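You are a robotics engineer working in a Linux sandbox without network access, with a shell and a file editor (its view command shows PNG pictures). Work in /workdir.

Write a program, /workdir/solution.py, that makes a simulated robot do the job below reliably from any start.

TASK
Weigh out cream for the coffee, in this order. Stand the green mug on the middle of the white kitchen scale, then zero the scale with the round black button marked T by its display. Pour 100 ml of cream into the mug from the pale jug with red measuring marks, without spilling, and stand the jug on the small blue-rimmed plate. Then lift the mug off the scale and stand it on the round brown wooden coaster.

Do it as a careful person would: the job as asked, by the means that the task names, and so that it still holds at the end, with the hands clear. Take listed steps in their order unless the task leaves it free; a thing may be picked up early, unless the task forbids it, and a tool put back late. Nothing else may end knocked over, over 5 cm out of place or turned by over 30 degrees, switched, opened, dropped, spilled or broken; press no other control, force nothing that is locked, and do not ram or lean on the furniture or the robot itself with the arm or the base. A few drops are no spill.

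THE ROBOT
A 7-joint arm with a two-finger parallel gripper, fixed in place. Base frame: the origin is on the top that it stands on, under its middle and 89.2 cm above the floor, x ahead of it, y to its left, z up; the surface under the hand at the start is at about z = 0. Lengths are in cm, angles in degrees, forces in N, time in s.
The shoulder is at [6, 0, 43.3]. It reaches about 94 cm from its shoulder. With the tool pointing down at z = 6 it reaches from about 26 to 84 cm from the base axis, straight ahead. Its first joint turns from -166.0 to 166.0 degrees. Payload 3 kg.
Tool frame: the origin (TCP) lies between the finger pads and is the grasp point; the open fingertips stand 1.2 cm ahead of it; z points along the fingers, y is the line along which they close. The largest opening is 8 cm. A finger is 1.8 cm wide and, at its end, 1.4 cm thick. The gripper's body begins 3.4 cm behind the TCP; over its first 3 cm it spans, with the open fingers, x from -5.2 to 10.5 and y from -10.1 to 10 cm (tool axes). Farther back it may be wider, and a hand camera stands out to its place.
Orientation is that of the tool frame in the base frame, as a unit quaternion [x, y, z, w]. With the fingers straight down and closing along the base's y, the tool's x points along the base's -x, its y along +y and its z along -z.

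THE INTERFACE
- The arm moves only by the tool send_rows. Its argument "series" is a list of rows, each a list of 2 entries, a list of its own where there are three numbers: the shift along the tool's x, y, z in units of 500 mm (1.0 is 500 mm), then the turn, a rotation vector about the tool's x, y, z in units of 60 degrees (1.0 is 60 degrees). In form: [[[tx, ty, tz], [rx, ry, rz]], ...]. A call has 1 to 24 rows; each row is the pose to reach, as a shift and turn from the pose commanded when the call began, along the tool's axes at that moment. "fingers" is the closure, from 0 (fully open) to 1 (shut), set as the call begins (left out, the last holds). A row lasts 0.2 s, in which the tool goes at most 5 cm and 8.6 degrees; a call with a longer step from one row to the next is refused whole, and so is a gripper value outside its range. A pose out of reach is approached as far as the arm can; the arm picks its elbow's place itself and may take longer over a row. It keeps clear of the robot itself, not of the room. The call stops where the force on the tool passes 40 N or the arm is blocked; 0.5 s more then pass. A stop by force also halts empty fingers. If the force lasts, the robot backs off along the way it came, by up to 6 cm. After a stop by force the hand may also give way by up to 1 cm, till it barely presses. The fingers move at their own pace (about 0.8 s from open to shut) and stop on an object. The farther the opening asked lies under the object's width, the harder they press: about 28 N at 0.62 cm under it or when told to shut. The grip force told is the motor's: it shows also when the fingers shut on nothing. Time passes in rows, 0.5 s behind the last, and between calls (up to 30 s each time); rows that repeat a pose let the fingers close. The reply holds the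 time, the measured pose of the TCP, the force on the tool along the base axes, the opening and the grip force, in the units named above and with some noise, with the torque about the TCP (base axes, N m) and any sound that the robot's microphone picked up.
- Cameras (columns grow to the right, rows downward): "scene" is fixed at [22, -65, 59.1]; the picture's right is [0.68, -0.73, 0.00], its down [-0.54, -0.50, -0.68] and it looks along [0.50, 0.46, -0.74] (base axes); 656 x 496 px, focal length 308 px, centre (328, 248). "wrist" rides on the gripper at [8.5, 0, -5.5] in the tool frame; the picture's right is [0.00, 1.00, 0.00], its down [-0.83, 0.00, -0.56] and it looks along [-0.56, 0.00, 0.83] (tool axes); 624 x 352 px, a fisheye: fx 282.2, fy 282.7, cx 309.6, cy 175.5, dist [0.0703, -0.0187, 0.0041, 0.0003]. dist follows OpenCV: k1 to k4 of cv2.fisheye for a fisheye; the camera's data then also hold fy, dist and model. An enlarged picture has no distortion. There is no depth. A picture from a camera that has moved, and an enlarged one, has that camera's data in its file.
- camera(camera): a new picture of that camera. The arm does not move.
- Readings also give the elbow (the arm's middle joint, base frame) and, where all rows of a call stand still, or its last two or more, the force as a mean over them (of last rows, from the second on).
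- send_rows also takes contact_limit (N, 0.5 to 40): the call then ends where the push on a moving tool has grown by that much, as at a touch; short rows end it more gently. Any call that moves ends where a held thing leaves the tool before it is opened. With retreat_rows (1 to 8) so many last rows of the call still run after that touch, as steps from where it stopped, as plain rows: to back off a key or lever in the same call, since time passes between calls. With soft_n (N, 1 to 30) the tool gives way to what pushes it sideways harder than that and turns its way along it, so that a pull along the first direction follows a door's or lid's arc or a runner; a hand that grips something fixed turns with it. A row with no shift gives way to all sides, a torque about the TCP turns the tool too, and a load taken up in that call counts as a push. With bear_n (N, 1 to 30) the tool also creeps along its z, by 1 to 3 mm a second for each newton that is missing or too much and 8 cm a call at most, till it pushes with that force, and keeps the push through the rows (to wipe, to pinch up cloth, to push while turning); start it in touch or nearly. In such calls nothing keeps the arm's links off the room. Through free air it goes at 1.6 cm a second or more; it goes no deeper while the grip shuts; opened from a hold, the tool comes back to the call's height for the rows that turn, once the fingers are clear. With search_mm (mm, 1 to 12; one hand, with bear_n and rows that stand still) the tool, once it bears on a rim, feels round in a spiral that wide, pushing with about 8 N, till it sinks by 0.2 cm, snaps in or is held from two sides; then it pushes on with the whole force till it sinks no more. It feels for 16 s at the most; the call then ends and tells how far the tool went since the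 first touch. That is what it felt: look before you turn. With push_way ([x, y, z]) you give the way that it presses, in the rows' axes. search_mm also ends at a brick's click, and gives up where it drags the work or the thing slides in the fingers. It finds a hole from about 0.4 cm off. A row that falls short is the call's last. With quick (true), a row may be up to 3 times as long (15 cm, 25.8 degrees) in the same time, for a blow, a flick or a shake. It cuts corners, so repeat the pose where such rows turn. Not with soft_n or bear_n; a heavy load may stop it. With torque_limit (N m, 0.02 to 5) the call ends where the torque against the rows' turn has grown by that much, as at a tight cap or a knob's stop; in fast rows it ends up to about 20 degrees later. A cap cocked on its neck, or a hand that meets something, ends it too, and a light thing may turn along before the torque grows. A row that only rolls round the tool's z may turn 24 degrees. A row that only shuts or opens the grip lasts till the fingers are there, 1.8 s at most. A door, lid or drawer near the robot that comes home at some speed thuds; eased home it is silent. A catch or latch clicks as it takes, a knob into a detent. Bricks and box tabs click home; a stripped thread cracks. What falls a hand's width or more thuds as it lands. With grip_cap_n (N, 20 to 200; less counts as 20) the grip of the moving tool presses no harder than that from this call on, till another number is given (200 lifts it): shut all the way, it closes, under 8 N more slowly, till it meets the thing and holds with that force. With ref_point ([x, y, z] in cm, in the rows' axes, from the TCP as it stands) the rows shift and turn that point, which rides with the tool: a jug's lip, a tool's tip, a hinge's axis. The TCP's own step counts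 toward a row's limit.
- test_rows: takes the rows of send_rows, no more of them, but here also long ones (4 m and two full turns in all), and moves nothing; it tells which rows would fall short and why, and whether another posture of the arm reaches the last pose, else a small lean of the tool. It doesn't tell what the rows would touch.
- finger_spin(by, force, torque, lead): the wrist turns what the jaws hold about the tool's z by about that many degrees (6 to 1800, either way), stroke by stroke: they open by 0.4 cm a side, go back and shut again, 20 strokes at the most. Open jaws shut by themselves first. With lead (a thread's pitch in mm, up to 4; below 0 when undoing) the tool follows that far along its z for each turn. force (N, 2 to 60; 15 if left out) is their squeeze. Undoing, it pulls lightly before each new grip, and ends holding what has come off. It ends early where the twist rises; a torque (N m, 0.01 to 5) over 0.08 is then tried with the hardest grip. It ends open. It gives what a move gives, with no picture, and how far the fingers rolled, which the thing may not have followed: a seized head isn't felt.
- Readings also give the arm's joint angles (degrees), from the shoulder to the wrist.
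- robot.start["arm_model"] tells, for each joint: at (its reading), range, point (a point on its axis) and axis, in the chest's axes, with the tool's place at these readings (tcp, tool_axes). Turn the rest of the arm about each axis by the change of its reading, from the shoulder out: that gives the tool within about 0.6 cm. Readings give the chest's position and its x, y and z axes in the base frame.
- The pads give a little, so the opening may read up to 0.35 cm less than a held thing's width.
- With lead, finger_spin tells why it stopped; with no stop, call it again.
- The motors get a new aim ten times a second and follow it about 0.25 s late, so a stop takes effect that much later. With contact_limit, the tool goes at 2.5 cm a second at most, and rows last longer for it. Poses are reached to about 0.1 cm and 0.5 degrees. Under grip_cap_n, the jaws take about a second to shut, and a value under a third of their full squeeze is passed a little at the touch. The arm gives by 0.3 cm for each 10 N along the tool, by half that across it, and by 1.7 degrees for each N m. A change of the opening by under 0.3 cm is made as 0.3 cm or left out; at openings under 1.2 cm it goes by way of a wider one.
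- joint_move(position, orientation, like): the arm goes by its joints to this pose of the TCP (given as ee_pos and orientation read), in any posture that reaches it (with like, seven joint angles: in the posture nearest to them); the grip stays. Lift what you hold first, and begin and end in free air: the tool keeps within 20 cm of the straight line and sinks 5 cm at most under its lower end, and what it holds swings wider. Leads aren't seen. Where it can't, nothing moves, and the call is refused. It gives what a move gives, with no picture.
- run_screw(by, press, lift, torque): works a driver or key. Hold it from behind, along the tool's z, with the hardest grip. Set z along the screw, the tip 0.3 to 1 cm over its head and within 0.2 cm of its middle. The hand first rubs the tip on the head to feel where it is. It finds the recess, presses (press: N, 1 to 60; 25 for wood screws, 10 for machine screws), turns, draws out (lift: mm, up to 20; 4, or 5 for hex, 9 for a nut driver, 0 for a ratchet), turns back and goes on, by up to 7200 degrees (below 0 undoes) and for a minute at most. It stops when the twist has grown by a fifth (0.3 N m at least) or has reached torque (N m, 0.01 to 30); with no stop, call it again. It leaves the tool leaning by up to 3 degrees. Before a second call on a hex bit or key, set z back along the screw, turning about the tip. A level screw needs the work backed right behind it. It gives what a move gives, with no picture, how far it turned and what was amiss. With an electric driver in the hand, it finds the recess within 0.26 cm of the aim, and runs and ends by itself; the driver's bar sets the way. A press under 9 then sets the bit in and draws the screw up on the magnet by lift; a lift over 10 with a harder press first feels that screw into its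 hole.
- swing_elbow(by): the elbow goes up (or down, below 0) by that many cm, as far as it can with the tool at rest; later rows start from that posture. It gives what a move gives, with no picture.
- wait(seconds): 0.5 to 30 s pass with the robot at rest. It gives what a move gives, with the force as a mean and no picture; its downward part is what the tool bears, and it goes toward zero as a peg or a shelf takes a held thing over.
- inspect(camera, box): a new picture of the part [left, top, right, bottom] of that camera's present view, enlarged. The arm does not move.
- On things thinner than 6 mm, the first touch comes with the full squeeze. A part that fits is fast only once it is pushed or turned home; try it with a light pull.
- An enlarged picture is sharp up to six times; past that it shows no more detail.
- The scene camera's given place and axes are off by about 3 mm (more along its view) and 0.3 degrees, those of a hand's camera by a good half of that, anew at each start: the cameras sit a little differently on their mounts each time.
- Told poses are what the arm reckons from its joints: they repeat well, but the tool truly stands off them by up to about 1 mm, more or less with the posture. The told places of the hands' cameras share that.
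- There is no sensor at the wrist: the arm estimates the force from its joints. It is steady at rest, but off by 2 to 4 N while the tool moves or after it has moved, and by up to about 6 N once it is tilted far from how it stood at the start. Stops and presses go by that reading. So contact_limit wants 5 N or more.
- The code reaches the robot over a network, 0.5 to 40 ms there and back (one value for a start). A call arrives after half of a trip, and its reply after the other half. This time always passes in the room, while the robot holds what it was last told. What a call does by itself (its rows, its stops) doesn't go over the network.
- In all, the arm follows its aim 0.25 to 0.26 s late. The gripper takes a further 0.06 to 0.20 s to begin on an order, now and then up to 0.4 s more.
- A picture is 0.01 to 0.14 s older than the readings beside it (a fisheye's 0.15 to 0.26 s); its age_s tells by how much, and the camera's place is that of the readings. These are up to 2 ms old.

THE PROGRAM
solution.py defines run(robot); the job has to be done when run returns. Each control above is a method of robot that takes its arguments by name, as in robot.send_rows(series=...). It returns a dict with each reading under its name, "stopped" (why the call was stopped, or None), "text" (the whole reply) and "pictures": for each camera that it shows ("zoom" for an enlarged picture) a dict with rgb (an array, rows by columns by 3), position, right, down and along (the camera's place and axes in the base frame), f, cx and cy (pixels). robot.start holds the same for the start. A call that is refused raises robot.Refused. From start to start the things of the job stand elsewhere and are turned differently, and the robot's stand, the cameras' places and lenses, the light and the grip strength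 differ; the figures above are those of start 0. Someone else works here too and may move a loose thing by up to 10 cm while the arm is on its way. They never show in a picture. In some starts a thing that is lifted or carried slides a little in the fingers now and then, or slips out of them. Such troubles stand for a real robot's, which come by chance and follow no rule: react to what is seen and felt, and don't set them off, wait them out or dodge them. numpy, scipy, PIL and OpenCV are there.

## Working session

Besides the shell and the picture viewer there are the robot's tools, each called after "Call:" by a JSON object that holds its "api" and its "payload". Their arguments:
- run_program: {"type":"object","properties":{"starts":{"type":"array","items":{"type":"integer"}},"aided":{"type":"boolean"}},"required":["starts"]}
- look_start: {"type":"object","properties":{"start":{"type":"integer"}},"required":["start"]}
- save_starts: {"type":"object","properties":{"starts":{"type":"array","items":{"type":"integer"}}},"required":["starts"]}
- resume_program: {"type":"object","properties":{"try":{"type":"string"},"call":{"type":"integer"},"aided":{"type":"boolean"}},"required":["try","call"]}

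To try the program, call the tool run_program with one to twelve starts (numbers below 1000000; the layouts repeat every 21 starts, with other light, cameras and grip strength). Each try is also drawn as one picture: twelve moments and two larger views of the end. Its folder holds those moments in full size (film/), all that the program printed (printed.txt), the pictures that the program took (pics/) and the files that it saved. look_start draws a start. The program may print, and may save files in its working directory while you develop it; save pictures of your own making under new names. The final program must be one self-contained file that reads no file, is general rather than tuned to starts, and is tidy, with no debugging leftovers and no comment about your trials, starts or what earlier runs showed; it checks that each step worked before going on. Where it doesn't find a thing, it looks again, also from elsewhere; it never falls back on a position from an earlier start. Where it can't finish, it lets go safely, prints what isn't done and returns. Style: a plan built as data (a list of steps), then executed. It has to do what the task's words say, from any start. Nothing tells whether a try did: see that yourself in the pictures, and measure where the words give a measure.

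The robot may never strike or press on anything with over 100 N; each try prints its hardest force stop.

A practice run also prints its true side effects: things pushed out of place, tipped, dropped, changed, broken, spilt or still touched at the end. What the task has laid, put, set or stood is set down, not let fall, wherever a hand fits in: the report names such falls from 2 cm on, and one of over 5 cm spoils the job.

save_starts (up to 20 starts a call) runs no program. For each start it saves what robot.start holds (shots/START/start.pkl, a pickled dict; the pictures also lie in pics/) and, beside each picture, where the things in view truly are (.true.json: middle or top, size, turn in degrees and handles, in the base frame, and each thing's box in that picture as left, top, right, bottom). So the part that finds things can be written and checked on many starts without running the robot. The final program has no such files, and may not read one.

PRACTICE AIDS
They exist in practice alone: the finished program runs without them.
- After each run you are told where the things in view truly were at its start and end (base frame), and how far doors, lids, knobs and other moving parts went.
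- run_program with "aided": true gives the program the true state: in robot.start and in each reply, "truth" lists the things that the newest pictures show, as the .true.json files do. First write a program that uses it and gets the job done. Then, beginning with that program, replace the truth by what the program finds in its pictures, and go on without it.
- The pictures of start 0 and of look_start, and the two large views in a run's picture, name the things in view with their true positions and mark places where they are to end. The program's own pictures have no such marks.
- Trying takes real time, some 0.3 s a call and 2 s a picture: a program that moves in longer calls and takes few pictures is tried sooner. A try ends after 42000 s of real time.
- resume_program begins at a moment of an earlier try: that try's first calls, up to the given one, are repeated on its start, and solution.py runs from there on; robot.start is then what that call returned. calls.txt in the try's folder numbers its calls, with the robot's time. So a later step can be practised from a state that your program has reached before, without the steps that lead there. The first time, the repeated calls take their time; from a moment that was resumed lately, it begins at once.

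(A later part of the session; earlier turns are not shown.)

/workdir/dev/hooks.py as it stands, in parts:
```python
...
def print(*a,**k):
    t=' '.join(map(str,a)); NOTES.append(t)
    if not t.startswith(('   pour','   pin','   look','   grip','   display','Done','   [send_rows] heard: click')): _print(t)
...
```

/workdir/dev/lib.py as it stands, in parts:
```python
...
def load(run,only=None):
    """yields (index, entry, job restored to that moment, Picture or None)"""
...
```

Call:
{"api": "run_program", "payload": {"starts": [1,2,4,5,6,7,8,9,10,13,19,20], "aided": true}}

```text
start 1: the program ran to its end; ended at 175 s after 161 calls; force stops 0; side effects: none; picture: runs/014_start1/film.png
truly, at the start (base frame, cm): green mug middle [30.5, 9.3, 4.9], turned -96.0 degrees; kitchen scale pan top [42.4, -13.9, 1.8], turned -45.0 degrees; kitchen scale tare button middle [38.9, -25.2, 1.9], slid to -0.0 (shut 0.0, open 0.2); pitcher of cream middle [50.8, -29.9, 6.0], turned -97.0 degrees; used side plate middle [55.4, -56.9, 1.0], turned 88.0 degrees; birch coaster middle [15.1, -22.8, 0.4], turned 22.0 degrees; kitchen scale middle [41.1, -15.2, 0.9], turned -45.0 degrees
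truly, at the end (base frame, cm): green mug middle [16.2, -21.9, 5.7], turned 19.0 degrees; kitchen scale pan top [42.4, -13.9, 1.8], turned -45.0 degrees; kitchen scale tare button middle [38.9, -25.2, 1.9], slid to -0.0 (shut 0.0, open 0.2); pitcher of cream middle [57.1, -58.4, 7.9], turned -37.0 degrees; used side plate middle [55.4, -56.9, 1.0], turned 88.0 degrees; birch coaster middle [15.1, -22.8, 0.4], turned 22.0 degrees; kitchen scale middle [41.1, -15.2, 0.9], turned -45.0 degrees
truly, parts that move: kitchen scale tare button slides from 0 (shut) to 2 (open) mm: -0 at the start, -0 to 1.6 on the way, -0 at the end
The scale shows 103 g of cream.
   real 2656 s, cpu 23 s, sim 175 s, calls 161

start 2: the program ran to its end; ended at 83 s after 52 calls; force stops 0; side effects: none; picture: runs/014_start2/film.png
truly, at the start (base frame, cm): green mug middle [26.1, 29.2, 4.9], turned 148.0 degrees; kitchen scale pan top [56.0, 20.1, 1.8], turned 0.0 degrees; kitchen scale tare button middle [61.5, 9.7, 1.9], slid to -0.0 (shut 0.0, open 0.2); pitcher of cream middle [75.9, 32.8, 6.0], turned -97.0 degrees; used side plate middle [88.7, 5.6, 1.0], turned 90.0 degrees; birch coaster middle [21.2, 4.7, 0.4], turned -30.0 degrees
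truly, at the end (base frame, cm): green mug middle [26.1, 29.2, 4.9], turned 148.0 degrees; kitchen scale pan top [56.0, 20.1, 1.8], turned 0.0 degrees; pitcher of cream middle [75.9, 32.8, 6.0], turned -97.0 degrees; used side plate middle [88.7, 5.6, 1.0], turned 90.0 degrees; birch coaster middle [21.2, 4.7, 0.4], turned -30.0 degrees
truly, parts that move: kitchen scale tare button slides from 0 (shut) to 2 (open) mm: -0 at the start, -0 to -0 on the way, -0 at the end
Trying to find the things: the arm finds no way there.
Traceback (most recent call last):
  File "solution.py", line 1437, in _run
    skill(job, *arguments)
    ~~~~~^^^^^^^^^^^^^^^^^
  File "solution.py", line 1301, in survey
    self.find(name, pictures)
    ~~~~~~~~~^^^^^^^^^^^^^^^^
  File "solution.py", line 1144, in find
    if self.look_closely(name, at, pictures):
       ~~~~~~~~~~~~~~~~~^^^^^^^^^^^^^^^^^^^^
  File "solution.py", line 1519, in look_closely
    r=_lc(s,n,at,p)
  File "solution.py", line 1496, in g
    r=f(self,*a,**k); after(self,r,*a); return r
  File "solution.py", line 1122, in look_closely
    self.view(at + ring(FOOTPRINT[name], height + 0.5)[::6])
    ~~~~~~~~~^^^^^^^^^^^^^^^^^^^^^^^^^^^^^^^^^^^^^^^^^^^^^^^
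  File "solution.py", line 1111, in view
    self.travel(self.planner.views(points, distances, self.arm.q))
    ~~~~~~~~~~~^^^^^^^^^^^^^^^^^^^^^^^^^^^^^^^^^^^^^^^^^^^^^^^^^^^
  File "solution.py", line 1107, in travel
    return self.arm.travel(options, self.planner.obstacles() + unknown)
           ~~~~~~~~~~~~~~~^^^^^^^^^^^^^^^^^^^^^^^^^^^^^^^^^^^^^^^^^^^^^
  File "solution.py", line 998, in travel
    raise Trouble("the arm finds no way there")
<run_path>.Trouble: the arm finds no way there

During handling of the above exception, another exception occurred:

Traceback (most recent call last):
  File "solution.py", line 1509, in run
    try: _run(spy)
         ~~~~^^^^^
  File "solution.py", line 1442, in _run
    job.recover()
    ~~~~~~~~~~~^^
  File "solution.py", line 1293, in recover
    self.find(name)
    ~~~~~~~~~^^^^^^
  File "solution.py", line 1146, in find
    raise Hopeless(f"the {name} is not to be seen standing anywhere")
<run_path>.Hopeless: the jug is not to be seen standing anywhere

   real 200 s, cpu 20 s, sim 83 s, calls 52

start 4: the program ran to its end; ended at 183 s after 155 calls; force stops 0; side effects: none; picture: runs/014_start4/film.png
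truly, at the start (base frame, cm): green mug middle [30.0, 71.7, 4.9], turned 99.0 degrees; kitchen scale pan top [20.1, 52.3, 1.8], turned -90.0 degrees; kitchen scale tare button middle [9.7, 46.8, 1.9], slid to -0.0 (shut 0.0, open 0.2); pitcher of cream middle [27.8, 19.9, 6.0], turned 40.0 degrees; used side plate middle [1.1, 28.7, 1.0], turned 153.0 degrees; birch coaster middle [9.1, 84.0, 0.4], turned 121.0 degrees
truly, at the end (base frame, cm): green mug middle [10.9, 85.0, 5.7], turned 33.0 degrees; kitchen scale pan top [20.1, 52.3, 1.8], turned -90.0 degrees; kitchen scale tare button middle [9.7, 46.8, 1.9], slid to -0.0 (shut 0.0, open 0.2); pitcher of cream middle [1.1, 30.3, 7.9], turned 97.0 degrees; used side plate middle [1.1, 28.7, 1.0], turned 153.0 degrees; birch coaster middle [9.1, 84.0, 0.4], turned 121.0 degrees
truly, parts that move: kitchen scale tare button slides from 0 (shut) to 2 (open) mm: -0 at the start, -0 to 1.6 on the way, -0 at the end
The scale shows 98 g of cream.
   [crutch] jug
   real 2681 s, cpu 23 s, sim 183 s, calls 155

start 5: the program ran to its end; ended at 176 s after 161 calls; force stops 0; side effects: none; picture: runs/014_start5/film.png
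truly, at the start (base frame, cm): green mug middle [47.4, -8.7, 4.9], turned -179.0 degrees; kitchen scale pan top [52.3, -31.0, 1.8], turned -45.0 degrees; kitchen scale tare button middle [48.9, -42.2, 1.9], slid to -0.0 (shut 0.0, open 0.2); pitcher of cream middle [70.8, -55.6, 6.0], turned -4.0 degrees; used side plate middle [44.6, -58.7, 1.0], turned 42.0 degrees; birch coaster middle [28.8, -19.0, 0.4], turned 50.0 degrees
truly, at the end (base frame, cm): green mug middle [28.4, -17.5, 5.7], turned 94.0 degrees; kitchen scale pan top [52.3, -31.0, 1.8], turned -45.0 degrees; kitchen scale tare button middle [48.9, -42.2, 1.9], slid to -0.0 (shut 0.0, open 0.2); pitcher of cream middle [42.0, -59.4, 7.9], turned -170.0 degrees; used side plate middle [44.6, -58.7, 1.0], turned 42.0 degrees; birch coaster middle [28.8, -19.0, 0.4], turned 50.0 degrees; kitchen scale middle [51.1, -32.2, 0.9], turned -45.0 degrees
truly, parts that move: kitchen scale tare button slides from 0 (shut) to 2 (open) mm: -0 at the start, -0 to 1.1 on the way, -0 at the end
The scale shows 100 g of cream.
   real 2668 s, cpu 22 s, sim 176 s, calls 161

start 6: the program ran to its end; ended at 304 s after 269 calls; force stops 0; side effects: none; picture: runs/014_start6/film.png
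truly, at the start (base frame, cm): green mug middle [34.0, -16.9, 4.9], turned 116.0 degrees; kitchen scale pan top [20.1, -38.5, 1.8], turned -90.0 degrees; kitchen scale tare button middle [9.7, -44.0, 1.9], slid to -0.0 (shut 0.0, open 0.2); pitcher of cream middle [23.1, -65.7, 6.0], turned 114.0 degrees; used side plate middle [4.8, -60.0, 1.0], turned 12.0 degrees; birch coaster middle [10.0, -20.0, 0.4], turned 74.0 degrees
truly, at the end (base frame, cm): green mug middle [21.9, -37.5, 6.7], turned 40.0 degrees; kitchen scale pan top [20.1, -38.5, 1.8], turned -90.0 degrees; pitcher of cream middle [22.5, -65.5, 6.0], turned 116.0 degrees; used side plate middle [4.8, -60.0, 1.0], turned 12.0 degrees; birch coaster middle [10.0, -20.0, 0.4], turned 74.0 degrees; kitchen scale middle [18.3, -38.5, 0.9], turned -90.0 degrees
truly, parts that move: kitchen scale tare button slides from 0 (shut) to 2 (open) mm: -0 at the start, -0 to 1 on the way, -0 at the end
Trying to pour 100 ml of cream into the mug: the display cannot be read.
Trying to pour 100 ml of cream into the mug: the display cannot be read.
Trying to pour 100 ml of cream into the mug: the display cannot be read.
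Trying to pour 100 ml of cream into the mug: the display cannot be read.
Trying to pour 100 ml of cream into the mug: the display cannot be read.
Not done: pour 100 ml of cream into the mug; stand the jug on the plate; stand the mug on the coaster.
   real 2877 s, cpu 34 s, sim 304 s, calls 269

start 7: the program ran to its end; ended at 251 s after 239 calls; force stops 0; side effects: none; picture: runs/014_start7/film.png
truly, at the start (base frame, cm): green mug middle [23.5, 16.8, 4.9], turned -157.0 degrees; kitchen scale pan top [52.8, 10.1, 1.8], turned 0.0 degrees; kitchen scale tare button middle [58.3, -0.3, 1.9], slid to -0.0 (shut 0.0, open 0.2); pitcher of cream middle [74.3, 14.2, 6.0], turned -156.0 degrees; used side plate middle [83.5, -11.6, 1.0], turned 8.0 degrees; birch coaster middle [32.4, -10.2, 0.4], turned -139.0 degrees; kitchen scale middle [52.8, 8.3, 0.9], turned 0.0 degrees
truly, at the end (base frame, cm): green mug middle [31.5, -9.0, 5.7], turned 119.0 degrees; kitchen scale pan top [52.8, 10.1, 1.8], turned 0.0 degrees; kitchen scale tare button middle [58.3, -0.3, 1.9], slid to -0.0 (shut 0.0, open 0.2); pitcher of cream middle [81.3, -11.5, 7.9], turned 174.0 degrees; used side plate middle [83.5, -11.6, 1.0], turned 8.0 degrees; birch coaster middle [32.4, -10.2, 0.4], turned -139.0 degrees; kitchen scale middle [52.8, 8.3, 0.9], turned 0.0 degrees
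truly, parts that move: kitchen scale tare button slides from 0 (shut) to 2 (open) mm: -0 at the start, -0 to 1.2 on the way, -0 at the end
   [truth] mug moved [25.1 17.5  0. ] -> [23.1 10.4  0. ] yaw -157->-157 tilt 0 t 32.6 tcp [26.48, 20.76, 12.81]
   [crutch] mug
Trying to stand the mug on the middle of the scale: the mug is no longer where it was.
The scale shows 101 g of cream.
   [stopped] send_rows stopped in row 5: the held thing left the tool; the commanded pose is now the measured one t 189.7
Trying to stand the mug on the coaster: a move was cut short (stopped in row 5: the held thing left the tool; the commanded pose is now the measured one).
   [crutch] mug
   [stopped] send_rows stopped in row 4: the held thing left the tool; the commanded pose is now the measured one t 212.7
Trying to stand the mug on the coaster: a move was cut short (stopped in row 4: the held thing left the tool; the commanded pose is now the measured one).
   [crutch] mug
   real 3124 s, cpu 29 s, sim 251 s, calls 239

start 8: the program ran to its end; ended at 177 s after 157 calls; force stops 0; side effects: none; picture: runs/014_start8/film.png
truly, at the start (base frame, cm): green mug middle [13.3, 31.6, 4.9], turned 158.0 degrees; kitchen scale pan top [38.2, 27.0, 1.8], turned 45.0 degrees; pitcher of cream middle [48.0, 54.5, 6.0], turned 69.0 degrees; used side plate middle [74.0, 43.6, 1.0], turned 3.0 degrees; birch coaster middle [28.6, -0.6, 0.4], turned -137.0 degrees
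truly, at the end (base frame, cm): green mug middle [26.6, 0.7, 5.7], turned 145.0 degrees; kitchen scale pan top [38.2, 27.0, 1.8], turned 45.0 degrees; kitchen scale tare button middle [49.4, 23.5, 1.9], slid to -0.0 (shut 0.0, open 0.2); pitcher of cream middle [76.0, 42.9, 7.9], turned -7.0 degrees; used side plate middle [74.0, 43.6, 1.0], turned 3.0 degrees; birch coaster middle [28.6, -0.6, 0.4], turned -137.0 degrees; kitchen scale middle [39.5, 25.7, 0.9], turned 45.0 degrees
truly, parts that move: kitchen scale tare button slides from 0 (shut) to 2 (open) mm: -0 at the start, -0 to 1.1 on the way, -0 at the end
The scale shows 100 g of cream.
   [crutch] mug
   real 2679 s, cpu 23 s, sim 177 s, calls 157

start 9: the program ran to its end; ended at 189 s after 170 calls; force stops 0; side effects: none; picture: runs/014_start9/film.png
truly, at the start (base frame, cm): green mug middle [36.0, -5.9, 4.9], turned -4.0 degrees; kitchen scale pan top [57.4, -29.0, 1.8], turned -45.0 degrees; kitchen scale tare button middle [54.0, -40.2, 1.9], slid to -0.0 (shut 0.0, open 0.2); pitcher of cream middle [79.9, -35.1, 6.0], turned -101.0 degrees; used side plate middle [65.2, -58.2, 1.0], turned 64.0 degrees; birch coaster middle [32.3, -34.6, 0.4], turned 155.0 degrees
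truly, at the end (base frame, cm): green mug middle [33.4, -33.9, 5.7], turned 24.0 degrees; kitchen scale pan top [57.4, -29.0, 1.8], turned -45.0 degrees; kitchen scale tare button middle [54.0, -40.2, 1.9], slid to -0.0 (shut 0.0, open 0.2); pitcher of cream middle [63.3, -59.5, 7.9], turned -144.0 degrees; used side plate middle [65.2, -58.2, 1.0], turned 64.0 degrees; birch coaster middle [32.3, -34.6, 0.4], turned 155.0 degrees; kitchen scale middle [56.2, -30.2, 0.9], turned -45.0 degrees
truly, parts that move: kitchen scale tare button slides from 0 (shut) to 2 (open) mm: -0 at the start, -0 to 1.1 on the way, -0 at the end
   [crutch] jug
The scale shows 98 g of cream.
   real 2535 s, cpu 24 s, sim 189 s, calls 170

start 10: the program ran to its end; ended at 216 s after 188 calls; force stops 1, the hardest at 40 N; side effects: none; picture: runs/014_start10/film.png
truly, at the start (base frame, cm): green mug middle [32.5, -3.0, 4.9], turned -83.0 degrees; kitchen scale pan top [46.3, -24.9, 1.8], turned -45.0 degrees; kitchen scale tare button middle [42.9, -36.2, 1.9], slid to -0.0 (shut 0.0, open 0.2); pitcher of cream middle [76.8, -41.2, 6.0], turned -139.0 degrees; used side plate middle [52.3, -54.5, 1.0], turned 25.0 degrees; birch coaster middle [23.3, -17.0, 0.4], turned 111.0 degrees
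truly, at the end (base frame, cm): green mug middle [24.5, -16.4, 5.7], turned 12.0 degrees; kitchen scale pan top [46.3, -24.9, 1.8], turned -45.0 degrees; kitchen scale tare button middle [42.9, -36.2, 1.9], slid to -0.0 (shut 0.0, open 0.2); pitcher of cream middle [54.0, -55.8, 7.9], turned -34.0 degrees; used side plate middle [52.3, -54.5, 1.0], turned 25.0 degrees; birch coaster middle [23.3, -17.0, 0.4], turned 111.0 degrees; kitchen scale middle [45.1, -26.2, 0.9], turned -45.0 degrees
truly, parts that move: kitchen scale tare button slides from 0 (shut) to 2 (open) mm: -0 at the start, -0 to 1.3 on the way, -0 at the end
   [crutch] jug
   [truth] mug moved [32.3 -1.3  0. ] -> [32.8 -7.7  0. ] yaw -83->-82 tilt 0 t 48.8 tcp [35.57, 0.08, 12.82]
   [crutch] mug
Trying to stand the mug on the middle of the scale: the mug is no longer where it was.
   [stopped] send_rows stopped in row 8: the force on the tool passed its limit at 40 N (the readings are from after the stop); the commanded pose is now the measured one t 102.7
The scale shows 101 g of cream.
The coaster has been moved.
   [crutch] coaster
   real 2857 s, cpu 30 s, sim 216 s, calls 188

start 13: the program ran to its end; ended at 304 s after 269 calls; force stops 0; side effects: none; picture: runs/014_start13/film.png
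truly, at the start (base frame, cm): green mug middle [23.7, 25.1, 4.9], turned 64.0 degrees; kitchen scale pan top [46.1, 15.1, 1.8], turned 0.0 degrees; kitchen scale tare button middle [51.6, 4.7, 1.9], slid to -0.0 (shut 0.0, open 0.2); pitcher of cream middle [74.0, 27.6, 6.0], turned 179.0 degrees; used side plate middle [68.7, 4.9, 1.0], turned -93.0 degrees; birch coaster middle [22.0, 6.9, 0.4], turned -92.0 degrees; kitchen scale middle [46.1, 13.3, 0.9], turned 0.0 degrees
truly, at the end (base frame, cm): green mug middle [46.8, 16.7, 6.7], turned 64.0 degrees; pitcher of cream middle [74.3, 26.4, 6.0], turned -150.0 degrees; used side plate middle [68.7, 4.9, 1.0], turned -93.0 degrees; birch coaster middle [22.0, 6.9, 0.4], turned -92.0 degrees; kitchen scale middle [46.1, 13.3, 0.9], turned 0.0 degrees
truly, parts that move: kitchen scale tare button slides from 0 (shut) to 2 (open) mm: -0 at the start, -0 to 1.1 on the way, -0 at the end
Trying to pour 100 ml of cream into the mug: the display cannot be read.
Trying to pour 100 ml of cream into the mug: the display cannot be read.
Trying to pour 100 ml of cream into the mug: the display cannot be read.
Trying to pour 100 ml of cream into the mug: the display cannot be read.
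Trying to pour 100 ml of cream into the mug: the display cannot be read.
Not done: pour 100 ml of cream into the mug; stand the jug on the plate; stand the mug on the coaster.
   real 2933 s, cpu 37 s, sim 304 s, calls 269

start 19: the program ran to its end; ended at 188 s after 163 calls; force stops 3, the hardest at 46 N; side effects: none; picture: runs/014_start19/film.png
truly, at the start (base frame, cm): green mug middle [21.4, 12.1, 4.9], turned 89.0 degrees; kitchen scale pan top [40.7, 10.1, 1.8], turned 0.0 degrees; kitchen scale tare button middle [46.2, -0.3, 1.9], slid to -0.0 (shut 0.0, open 0.2); pitcher of cream middle [69.1, 18.4, 6.0], turned 18.0 degrees; used side plate middle [81.6, -11.3, 1.0], turned -7.0 degrees; birch coaster middle [13.5, -16.4, 0.4], turned -157.0 degrees; kitchen scale middle [40.7, 8.3, 0.9], turned 0.0 degrees
truly, at the end (base frame, cm): green mug middle [14.0, -16.4, 5.7], turned 43.0 degrees; kitchen scale pan top [40.7, 10.1, 1.8], turned 0.0 degrees; kitchen scale tare button middle [46.2, -0.3, 1.9], slid to -0.0 (shut 0.0, open 0.2); pitcher of cream middle [83.2, -11.0, 7.9], turned 14.0 degrees; used side plate middle [81.6, -11.3, 1.0], turned -7.0 degrees; birch coaster middle [13.5, -16.4, 0.4], turned -157.0 degrees
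truly, parts that move: kitchen scale tare button slides from 0 (shut) to 2 (open) mm: -0 at the start, -0 to 0.9 on the way, -0 at the end
   [stopped] send_rows stopped in row 8: the force on the tool passed its limit at 40 N (the readings are from after the stop); the commanded pose is now the measured one t 71.7
The scale shows 99 g of cream.
   [stopped] send_rows stopped in row 9: the force on the tool passed its limit at 46 N (the readings are from after the stop); the commanded pose is now the measured one t 179.2
   [stopped] send_rows stopped in row 1: the force on the tool passed its limit at 40 N (the readings are from after the stop); the commanded pose is now the measured one t 179.9
   real 2560 s, cpu 24 s, sim 188 s, calls 163

start 20: the program ran to its end; ended at 195 s after 167 calls; force stops 0; side effects: none; picture: runs/014_start20/film.png
truly, at the start (base frame, cm): green mug middle [27.4, 19.1, 4.9], turned 116.0 degrees; kitchen scale pan top [56.3, 15.1, 1.8], turned 0.0 degrees; pitcher of cream middle [86.9, 26.3, 6.0], turned 163.0 degrees; used side plate middle [81.0, 4.7, 1.0], turned 140.0 degrees; birch coaster middle [53.5, -10.6, 0.4], turned -62.0 degrees
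truly, at the end (base frame, cm): green mug middle [52.9, -9.2, 5.7], turned 123.0 degrees; kitchen scale pan top [56.3, 15.1, 1.8], turned 0.0 degrees; kitchen scale tare button middle [61.8, 4.7, 1.9], slid to -0.0 (shut 0.0, open 0.2); pitcher of cream middle [79.6, 6.0, 7.9], turned 132.0 degrees; used side plate middle [81.0, 4.7, 1.0], turned 140.0 degrees; birch coaster middle [53.5, -10.6, 0.4], turned -62.0 degrees; kitchen scale middle [56.3, 13.3, 0.9], turned 0.0 degrees
truly, parts that move: kitchen scale tare button slides from 0 (shut) to 2 (open) mm: -0 at the start, -0 to 1.4 on the way, -0 at the end
The scale shows 100 g of cream.
   real 2734 s, cpu 24 s, sim 195 s, calls 167
```

```bash
cd /workdir; for s in 2 7 10; do echo == $s; grep -v '^   pour' runs/014_start$s/notes.txt | grep -v '^  File\|^    ' | cut -c1-130 | head -75; done
```

```text
== 2
   look scale True 0.70 err 0.11 dz 0.0 yaw -0 t 8.9
   look plate True 0.76 err 0.01 dz 0.0 yaw 0 t 11.9
   look mug True 0.62 err 0.24 dz 0.0 yaw 0 t 16.1
   look coaster True 0.64 err 0.29 dz 0.0 yaw 0 t 19.2
   look jug False [ 24. -81.   0.] t 26.3
Trying to find the things: the arm finds no way there.
   look mug True 0.63 err 0.44 dz 0.0 yaw 0 t 39.6
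   look jug False [11. 14.  0.] t 48.8
   look jug False [  7. -78.   0.] t 58.4
   look jug False [-17. -84.   0.] t 83.2
Traceback (most recent call last):
<run_path>.Trouble: the arm finds no way there

During handling of the above exception, another exception occurred:

Traceback (most recent call last):
<run_path>.Hopeless: the jug is not to be seen standing anywhere

   real 200 s, cpu 20 s, sim 83 s, calls 52
== 7
   look scale True 0.73 err 0.11 dz 0.0 yaw -0 t 8.3
   look plate True 0.81 err 0.35 dz 0.0 yaw 0 t 12.1
   look mug True 0.63 err 0.17 dz 0.0 yaw -3 t 17.2
   look coaster True 0.77 err 0.12 dz 0.0 yaw 0 t 20.6
   look jug True 0.70 err 0.21 dz 0.0 yaw 0 t 25.0
Done: find the things.
   pin mug True 0.63 err 0.13 dz 0.0 yaw -3
   [truth] mug moved [25.1 17.5  0. ] -> [23.1 10.4  0. ] yaw -157->-157 tilt 0 t 32.6 tcp [26.48, 20.76, 12.81]
   pin mug False 0.63 err 7.42 dz 0.0 yaw -3
   [crutch] mug
Trying to stand the mug on the middle of the scale: the mug is no longer where it was.
   look mug True 0.65 err 0.25 dz 0.0 yaw 1 t 42.8
   look jug True 0.69 err 0.27 dz 0.0 yaw 0 t 46.3
   pin mug True 0.55 err 0.48 dz 0.0 yaw 1
   pin mug False 0.55 err 0.48 dz 0.0 yaw 1
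   grip mug gap 0.84 d [ 0.16  0.22 -0.23] tilt 3 yaw -3 t 64.2
   grip mug gap 0.74 d [-0.01  0.21 -0.2 ] tilt 2 yaw -1 t 69.2
   pin scale False 0.73 err 0.11 dz 0.0 yaw -0
   look mug True 0.68 err 0.28 dz 0.0 yaw 0 t 79.8
Done: stand the mug on the middle of the scale.
   display 380
   pin scale True 0.63 err 0.16 dz 0.0 yaw -0
   [send_rows] heard: click t 90.7
   display 0
Done: zero the scale.
   pin jug True 0.70 err 0.15 dz 0.0 yaw 0
   pin jug True 0.50 err 0.11 dz 0.0 yaw 0
   grip jug gap 0.28 d [-0.25 -0.12 -0.17] tilt 1 yaw -0 t 110.2
   grip jug gap 0.28 d [-0.29 -0.09 -0.12] tilt 1 yaw -0 t 115.0
   pin scale True 0.45 err 0.08 dz 0.0 yaw 0
The scale shows 101 g of cream.
Done: pour 100 ml of cream into the mug.
   grip jug gap 0.28 d [-0.26 -0.04 -0.22] tilt 1 yaw -0 t 160.0
   grip jug gap 0.28 d [-0.29 -0.05 -0.25] tilt 1 yaw 0 t 164.6
   pin plate True 0.65 err 0.31 dz 0.0 yaw 0
   look jug False [ 83. -11.   2.] t 175.7
Done: stand the jug on the plate.
   pin mug False 0.68 err 0.28 dz 0.0 yaw 0
   pin mug False 0.68 err 0.28 dz 0.0 yaw 0
   grip mug gap 0.62 d [-0.03  0.16 -2.54] tilt 4 yaw -1 t 187.8
   [stopped] send_rows stopped in row 5: the held thing left the tool; the commanded pose is now the measured one t 189.7
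Trying to stand the mug on the coaster: a move was cut short (stopped in row 5: the held thing left the tool; the commanded pose i
   [crutch] mug
   look mug False [52. 10.  2.] t 198.1
   look jug False [ 83. -11.   2.] t 200.9
   pin mug False 0.50 err 0.00 dz 0.0 yaw 0
   pin mug False 0.50 err 0.00 dz 0.0 yaw 0
   [stopped] send_rows stopped in row 4: the held thing left the tool; the commanded pose is now the measured one t 212.7
Trying to stand the mug on the coaster: a move was cut short (stopped in row 4: the held thing left the tool; the commanded pose i
   [crutch] mug
   look mug False [52. 10.  2.] t 221.2
   look jug False [ 83. -11.   2.] t 224.0
   pin mug False 0.50 err 0.00 dz 0.0 yaw 0
   pin mug False 0.50 err 0.00 dz 0.0 yaw 0
   grip mug gap 0.56 d [-0.15  0.08 -0.02] tilt 0 yaw 1 t 235.8
   grip mug gap 0.56 d [-0.03  0.06  0.03] tilt 0 yaw 1 t 240.6
   pin coaster True 0.61 err 0.22 dz 0.0 yaw 0
   look mug False [ 32. -10.   1.] t 251.2
Done: stand the mug on the coaster.
   real 3124 s, cpu 29 s, sim 251 s, calls 239
== 10
   look scale True 0.72 err 0.15 dz 0.0 yaw 0 t 8.3
   look plate True 0.82 err 0.18 dz 0.0 yaw 0 t 10.9
   look mug True 0.58 err 0.24 dz 0.0 yaw -1 t 14.5
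   look coaster True 0.67 err 0.06 dz 0.0 yaw 0 t 17.6
   look jug True 0.52 err 110.17 dz 0.0 yaw -173 t 39.1
   [crutch] jug
Done: find the things.
   pin mug True 0.77 err 0.08 dz 0.0 yaw -1
   [truth] mug moved [32.3 -1.3  0. ] -> [32.8 -7.7  0. ] yaw -83->-82 tilt 0 t 48.8 tcp [35.57, 0.08, 12.82]
   pin mug False 0.77 err 6.44 dz 0.0 yaw -2
   [crutch] mug
Trying to stand the mug on the middle of the scale: the mug is no longer where it was.
   look mug True 0.68 err 0.09 dz 0.0 yaw -2 t 57.2
   look jug True 0.66 err 0.16 dz 0.0 yaw -1 t 61.9
   pin mug True 0.69 err 0.18 dz 0.0 yaw -2
   pin mug True 0.74 err 0.24 dz 0.0 yaw -2
   grip mug gap 0.52 d [ 0.03 -0.36 -0.22] tilt 3 yaw 0 t 75.8
   grip mug gap 0.52 d [ 0.06 -0.29 -0.3 ] tilt 3 yaw 0 t 81.6
   pin scale True 0.64 err 0.16 dz 0.0 yaw 0
   look mug True 0.72 err 0.20 dz 0.0 yaw 1 t 91.7
Done: stand the mug on the middle of the scale.
   display 380
   pin scale True 0.67 err 0.24 dz 0.0 yaw 0
   [stopped] send_rows stopped in row 8: the force on the tool passed its limit at 40 N (the readings are from after the stop); th
   [send_rows] heard: click t 102.7
   display 0
Done: zero the scale.
   pin jug True 0.56 err 0.13 dz 0.0 yaw -1
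   pin jug False 0.56 err 0.13 dz 0.0 yaw -1
   grip jug gap 0.58 d [-0.18  0.02 -0.22] tilt 1 yaw 1 t 124.0
   grip jug gap 0.58 d [-0.2  -0.03 -0.18] tilt 1 yaw 1 t 131.6
   pin scale True 0.51 err 0.43 dz 0.0 yaw 0
The scale shows 101 g of cream.
Done: pour 100 ml of cream into the mug.
   grip jug gap 0.58 d [-0.17  0.01 -0.15] tilt 1 yaw 1 t 175.8
   grip jug gap 0.55 d [-0.21  0.06 -0.21] tilt 1 yaw 1 t 179.6
   pin plate True 0.77 err 0.08 dz 0.0 yaw 0
   look jug False [ 52. -54.   2.] t 190.1
Done: stand the jug on the plate.
   pin mug False 0.72 err 0.20 dz 0.0 yaw 1
   pin mug False 0.72 err 0.20 dz 0.0 yaw 1
   grip mug gap 0.84 d [ 0.06  0.41 -0.26] tilt 3 yaw 6 t 201.5
   grip mug gap 0.84 d [ 0.08  0.4  -0.29] tilt 3 yaw 6 t 205.6
The coaster has been moved.
   [crutch] coaster
   pin coaster True 0.55 err 0.06 dz 0.0 yaw 0
   look mug False [ 23. -17.   1.] t 216.2
Done: stand the mug on the coaster.
   real 2857 s, cpu 30 s, sim 216 s, calls 188
```

```bash
cd /workdir; for s in 1 4 5 6 7 8 9 10 13 19 20; do echo -n "== $s: "; grep '^   pour' runs/014_start$s/notes.txt | head -40 | awk '{printf "%d:%s ", $2, $3}'; echo; grep 'grip jug' runs/014_start$s/notes.txt | sed -n '1p;3p' | cut -c1-90; done; python3 - <<'E'
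import pickle
st,L=pickle.load(open('/workdir/runs/014_start1/log.pkl','rb')); t=0; acc={}
for e in L:
    dt=e['rep'].get('time_s',t)-t; t+=dt; k=(e['stack'][0],e['hold'] and e['hold']['name'],'meter_out' in e['stack'],'pic' if e['call'] in('camera','inspect') else 'move'); a=acc.setdefault(k,[0,0,0]); a[0]+=1;a[1]+=dt;a[2]+=e['wall']
for k,v in acc.items(): print(k,v[0],round(v[1]),round(v[2]))
E
```

```text
== 1: 30:0 32:0 34:0 36:0 39:0 41:0 43:0 45:0 48:0 50:0 52:0 54:0 57:18 57:24 58:32 59:42 59:51 60:59 61:70 61:77 62:81 62:84 63:90 62:93 62:95 62:96 63:97 63:98 63:101 
   grip jug gap 0.58 d [-0.14  0.03 -0.17] tilt 1 yaw -1 t 85.6
   grip jug gap 0.58 d [-0.21  0.03 -0.17] tilt 1 yaw -1 t 132.1
== 4: 30:0 32:0 34:0 36:0 39:0 41:0 43:0 45:0 48:0 50:0 52:0 54:2 56:11 57:21 58:31 58:40 59:50 60:61 61:68 62:77 62:83 62:87 62:90 62:92 62:94 62:97 
   grip jug gap 0.66 d [-0.07  0.09 -0.23] tilt 2 yaw 1 t 85.0
   grip jug gap 0.63 d [-0.2   0.23 -0.76] tilt 3 yaw 0 t 131.8
== 5: 30:0 32:0 34:0 36:0 39:0 41:0 43:0 45:0 48:0 50:0 52:0 54:2 56:10 57:19 58:31 58:38 59:48 60:55 61:65 61:73 62:80 62:85 62:88 62:91 62:92 62:93 63:95 63:99 
   grip jug gap 0.61 d [-0.29  0.03 -0.28] tilt 2 yaw 1 t 82.9
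   grip jug gap 0.59 d [-0.19  0.11 -0.58] tilt 2 yaw -1 t 134.9
== 6: 30:None 32:None 35:None 37:None 40:None 42:None 45:None 30:None 32:None 35:None 37:None 40:None 42:None 45:None 30:None 32:None 35:None 37:None 40:None 42:None 45:None 30:None 32:None 35:None 37:None 40:None 42:None 45:None 30:None 32:None 35:None 37:None 40:None 42:None 45:None 
   grip jug gap 0.3 d [-0.22  0.33 -0.16] tilt 1 yaw 0 t 83.0
   grip jug gap 0.3 d [-0.19  0.11 -0.14] tilt 1 yaw 0 t 130.0
== 7: 30:0 32:0 34:0 36:0 39:0 41:0 43:0 45:0 48:0 50:0 52:0 54:0 57:15 57:23 58:31 59:41 60:51 61:62 61:70 62:79 62:86 62:89 62:91 62:93 63:95 63:96 63:98 63:100 
   grip jug gap 0.28 d [-0.25 -0.12 -0.17] tilt 1 yaw -0 t 110.2
   grip jug gap 0.28 d [-0.26 -0.04 -0.22] tilt 1 yaw -0 t 160.0
== 8: 30:None 32:0 34:0 37:0 39:0 41:0 43:0 46:0 48:0 50:0 52:0 55:0 57:15 57:23 58:32 59:41 60:51 61:59 62:69 62:77 62:83 62:86 62:89 63:91 63:94 63:95 63:97 63:99 
   grip jug gap 0.29 d [-0.15 -0.   -0.24] tilt 1 yaw 0 t 81.0
   grip jug gap 0.29 d [-0.15  0.02 -0.25] tilt 1 yaw 0 t 128.2
== 9: 30:0 32:0 34:0 36:0 39:0 41:0 43:0 45:0 48:0 50:0 52:0 54:0 57:13 57:23 58:34 59:42 60:51 61:60 61:70 62:80 62:85 62:87 62:89 62:92 62:95 62:98 
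   grip jug gap 0.54 d [-0.16  0.05 -0.18] tilt 1 yaw 2 t 98.2
   grip jug gap 0.54 d [-0.2   0.12 -0.26] tilt 2 yaw 2 t 147.2
== 10: 30:0 32:0 34:0 36:0 39:0 41:0 43:0 45:0 48:0 50:0 52:0 54:2 56:8 57:19 58:30 58:37 59:44 60:55 61:63 62:72 62:80 62:84 62:88 62:91 62:94 62:96 62:97 63:98 63:100 
   grip jug gap 0.58 d [-0.18  0.02 -0.22] tilt 1 yaw 1 t 124.0
   grip jug gap 0.58 d [-0.17  0.01 -0.15] tilt 1 yaw 1 t 175.8
== 13: 30:None 32:None 35:None 37:None 40:None 42:None 45:None 30:None 32:None 35:None 37:None 40:None 42:None 45:None 30:None 32:None 35:None 37:None 40:None 42:None 45:None 30:None 32:None 35:None 37:None 40:None 42:None 45:None 30:None 32:None 35:None 37:None 40:None 42:None 45:None 
   grip jug gap 0.3 d [-0.17  0.22 -0.15] tilt 1 yaw 0 t 79.3
   grip jug gap 0.3 d [-0.15  0.12 -0.24] tilt 1 yaw -0 t 126.5
== 19: 30:0 32:0 34:0 36:0 39:0 41:0 43:0 45:0 48:0 50:0 52:0 54:0 57:12 57:22 58:32 59:42 60:49 61:61 61:66 62:75 62:82 62:85 62:88 63:91 63:93 63:95 63:98 
   grip jug gap 0.36 d [-0.12  0.3  -0.23] tilt 1 yaw 12 t 89.6
   grip jug gap 0.36 d [-0.17  0.21 -0.25] tilt 1 yaw 12 t 135.4
== 20: 30:0 32:0 34:0 36:0 39:0 41:0 43:0 45:0 48:0 50:0 52:0 54:2 56:9 57:19 58:26 59:36 59:45 60:53 61:63 62:71 62:77 63:84 62:90 62:92 62:93 63:94 63:94 64:97 
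   grip jug gap 0.4 d [-0.32  0.02 -1.09] tilt 5 yaw -2 t 98.5
   grip jug gap 0.37 d [-0.22 -0.09 -1.4 ] tilt 6 yaw -1 t 152.6
('survey', None, False, 'pic') 7 0 8
('survey', None, False, 'move') 6 24 40
('stand', None, False, 'move') 19 37 157
('stand', None, False, 'pic') 7 0 10
('stand', 'mug', False, 'move') 13 27 95
('stand', 'mug', False, 'pic') 8 0 9
('zero_scale', None, False, 'pic') 4 0 5
('zero_scale', None, False, 'move') 7 15 54
('pour', None, False, 'move') 5 13 47
('pour', None, False, 'pic') 2 0 3
('pour', 'jug', False, 'move') 9 14 118
('pour', 'jug', False, 'pic') 4 0 5
('pour', 'jug', True, 'pic') 31 0 67
('pour', 'jug', True, 'move') 30 34 1930
('stand', 'jug', False, 'pic') 4 0 7
('stand', 'jug', False, 'move') 5 11 67
```

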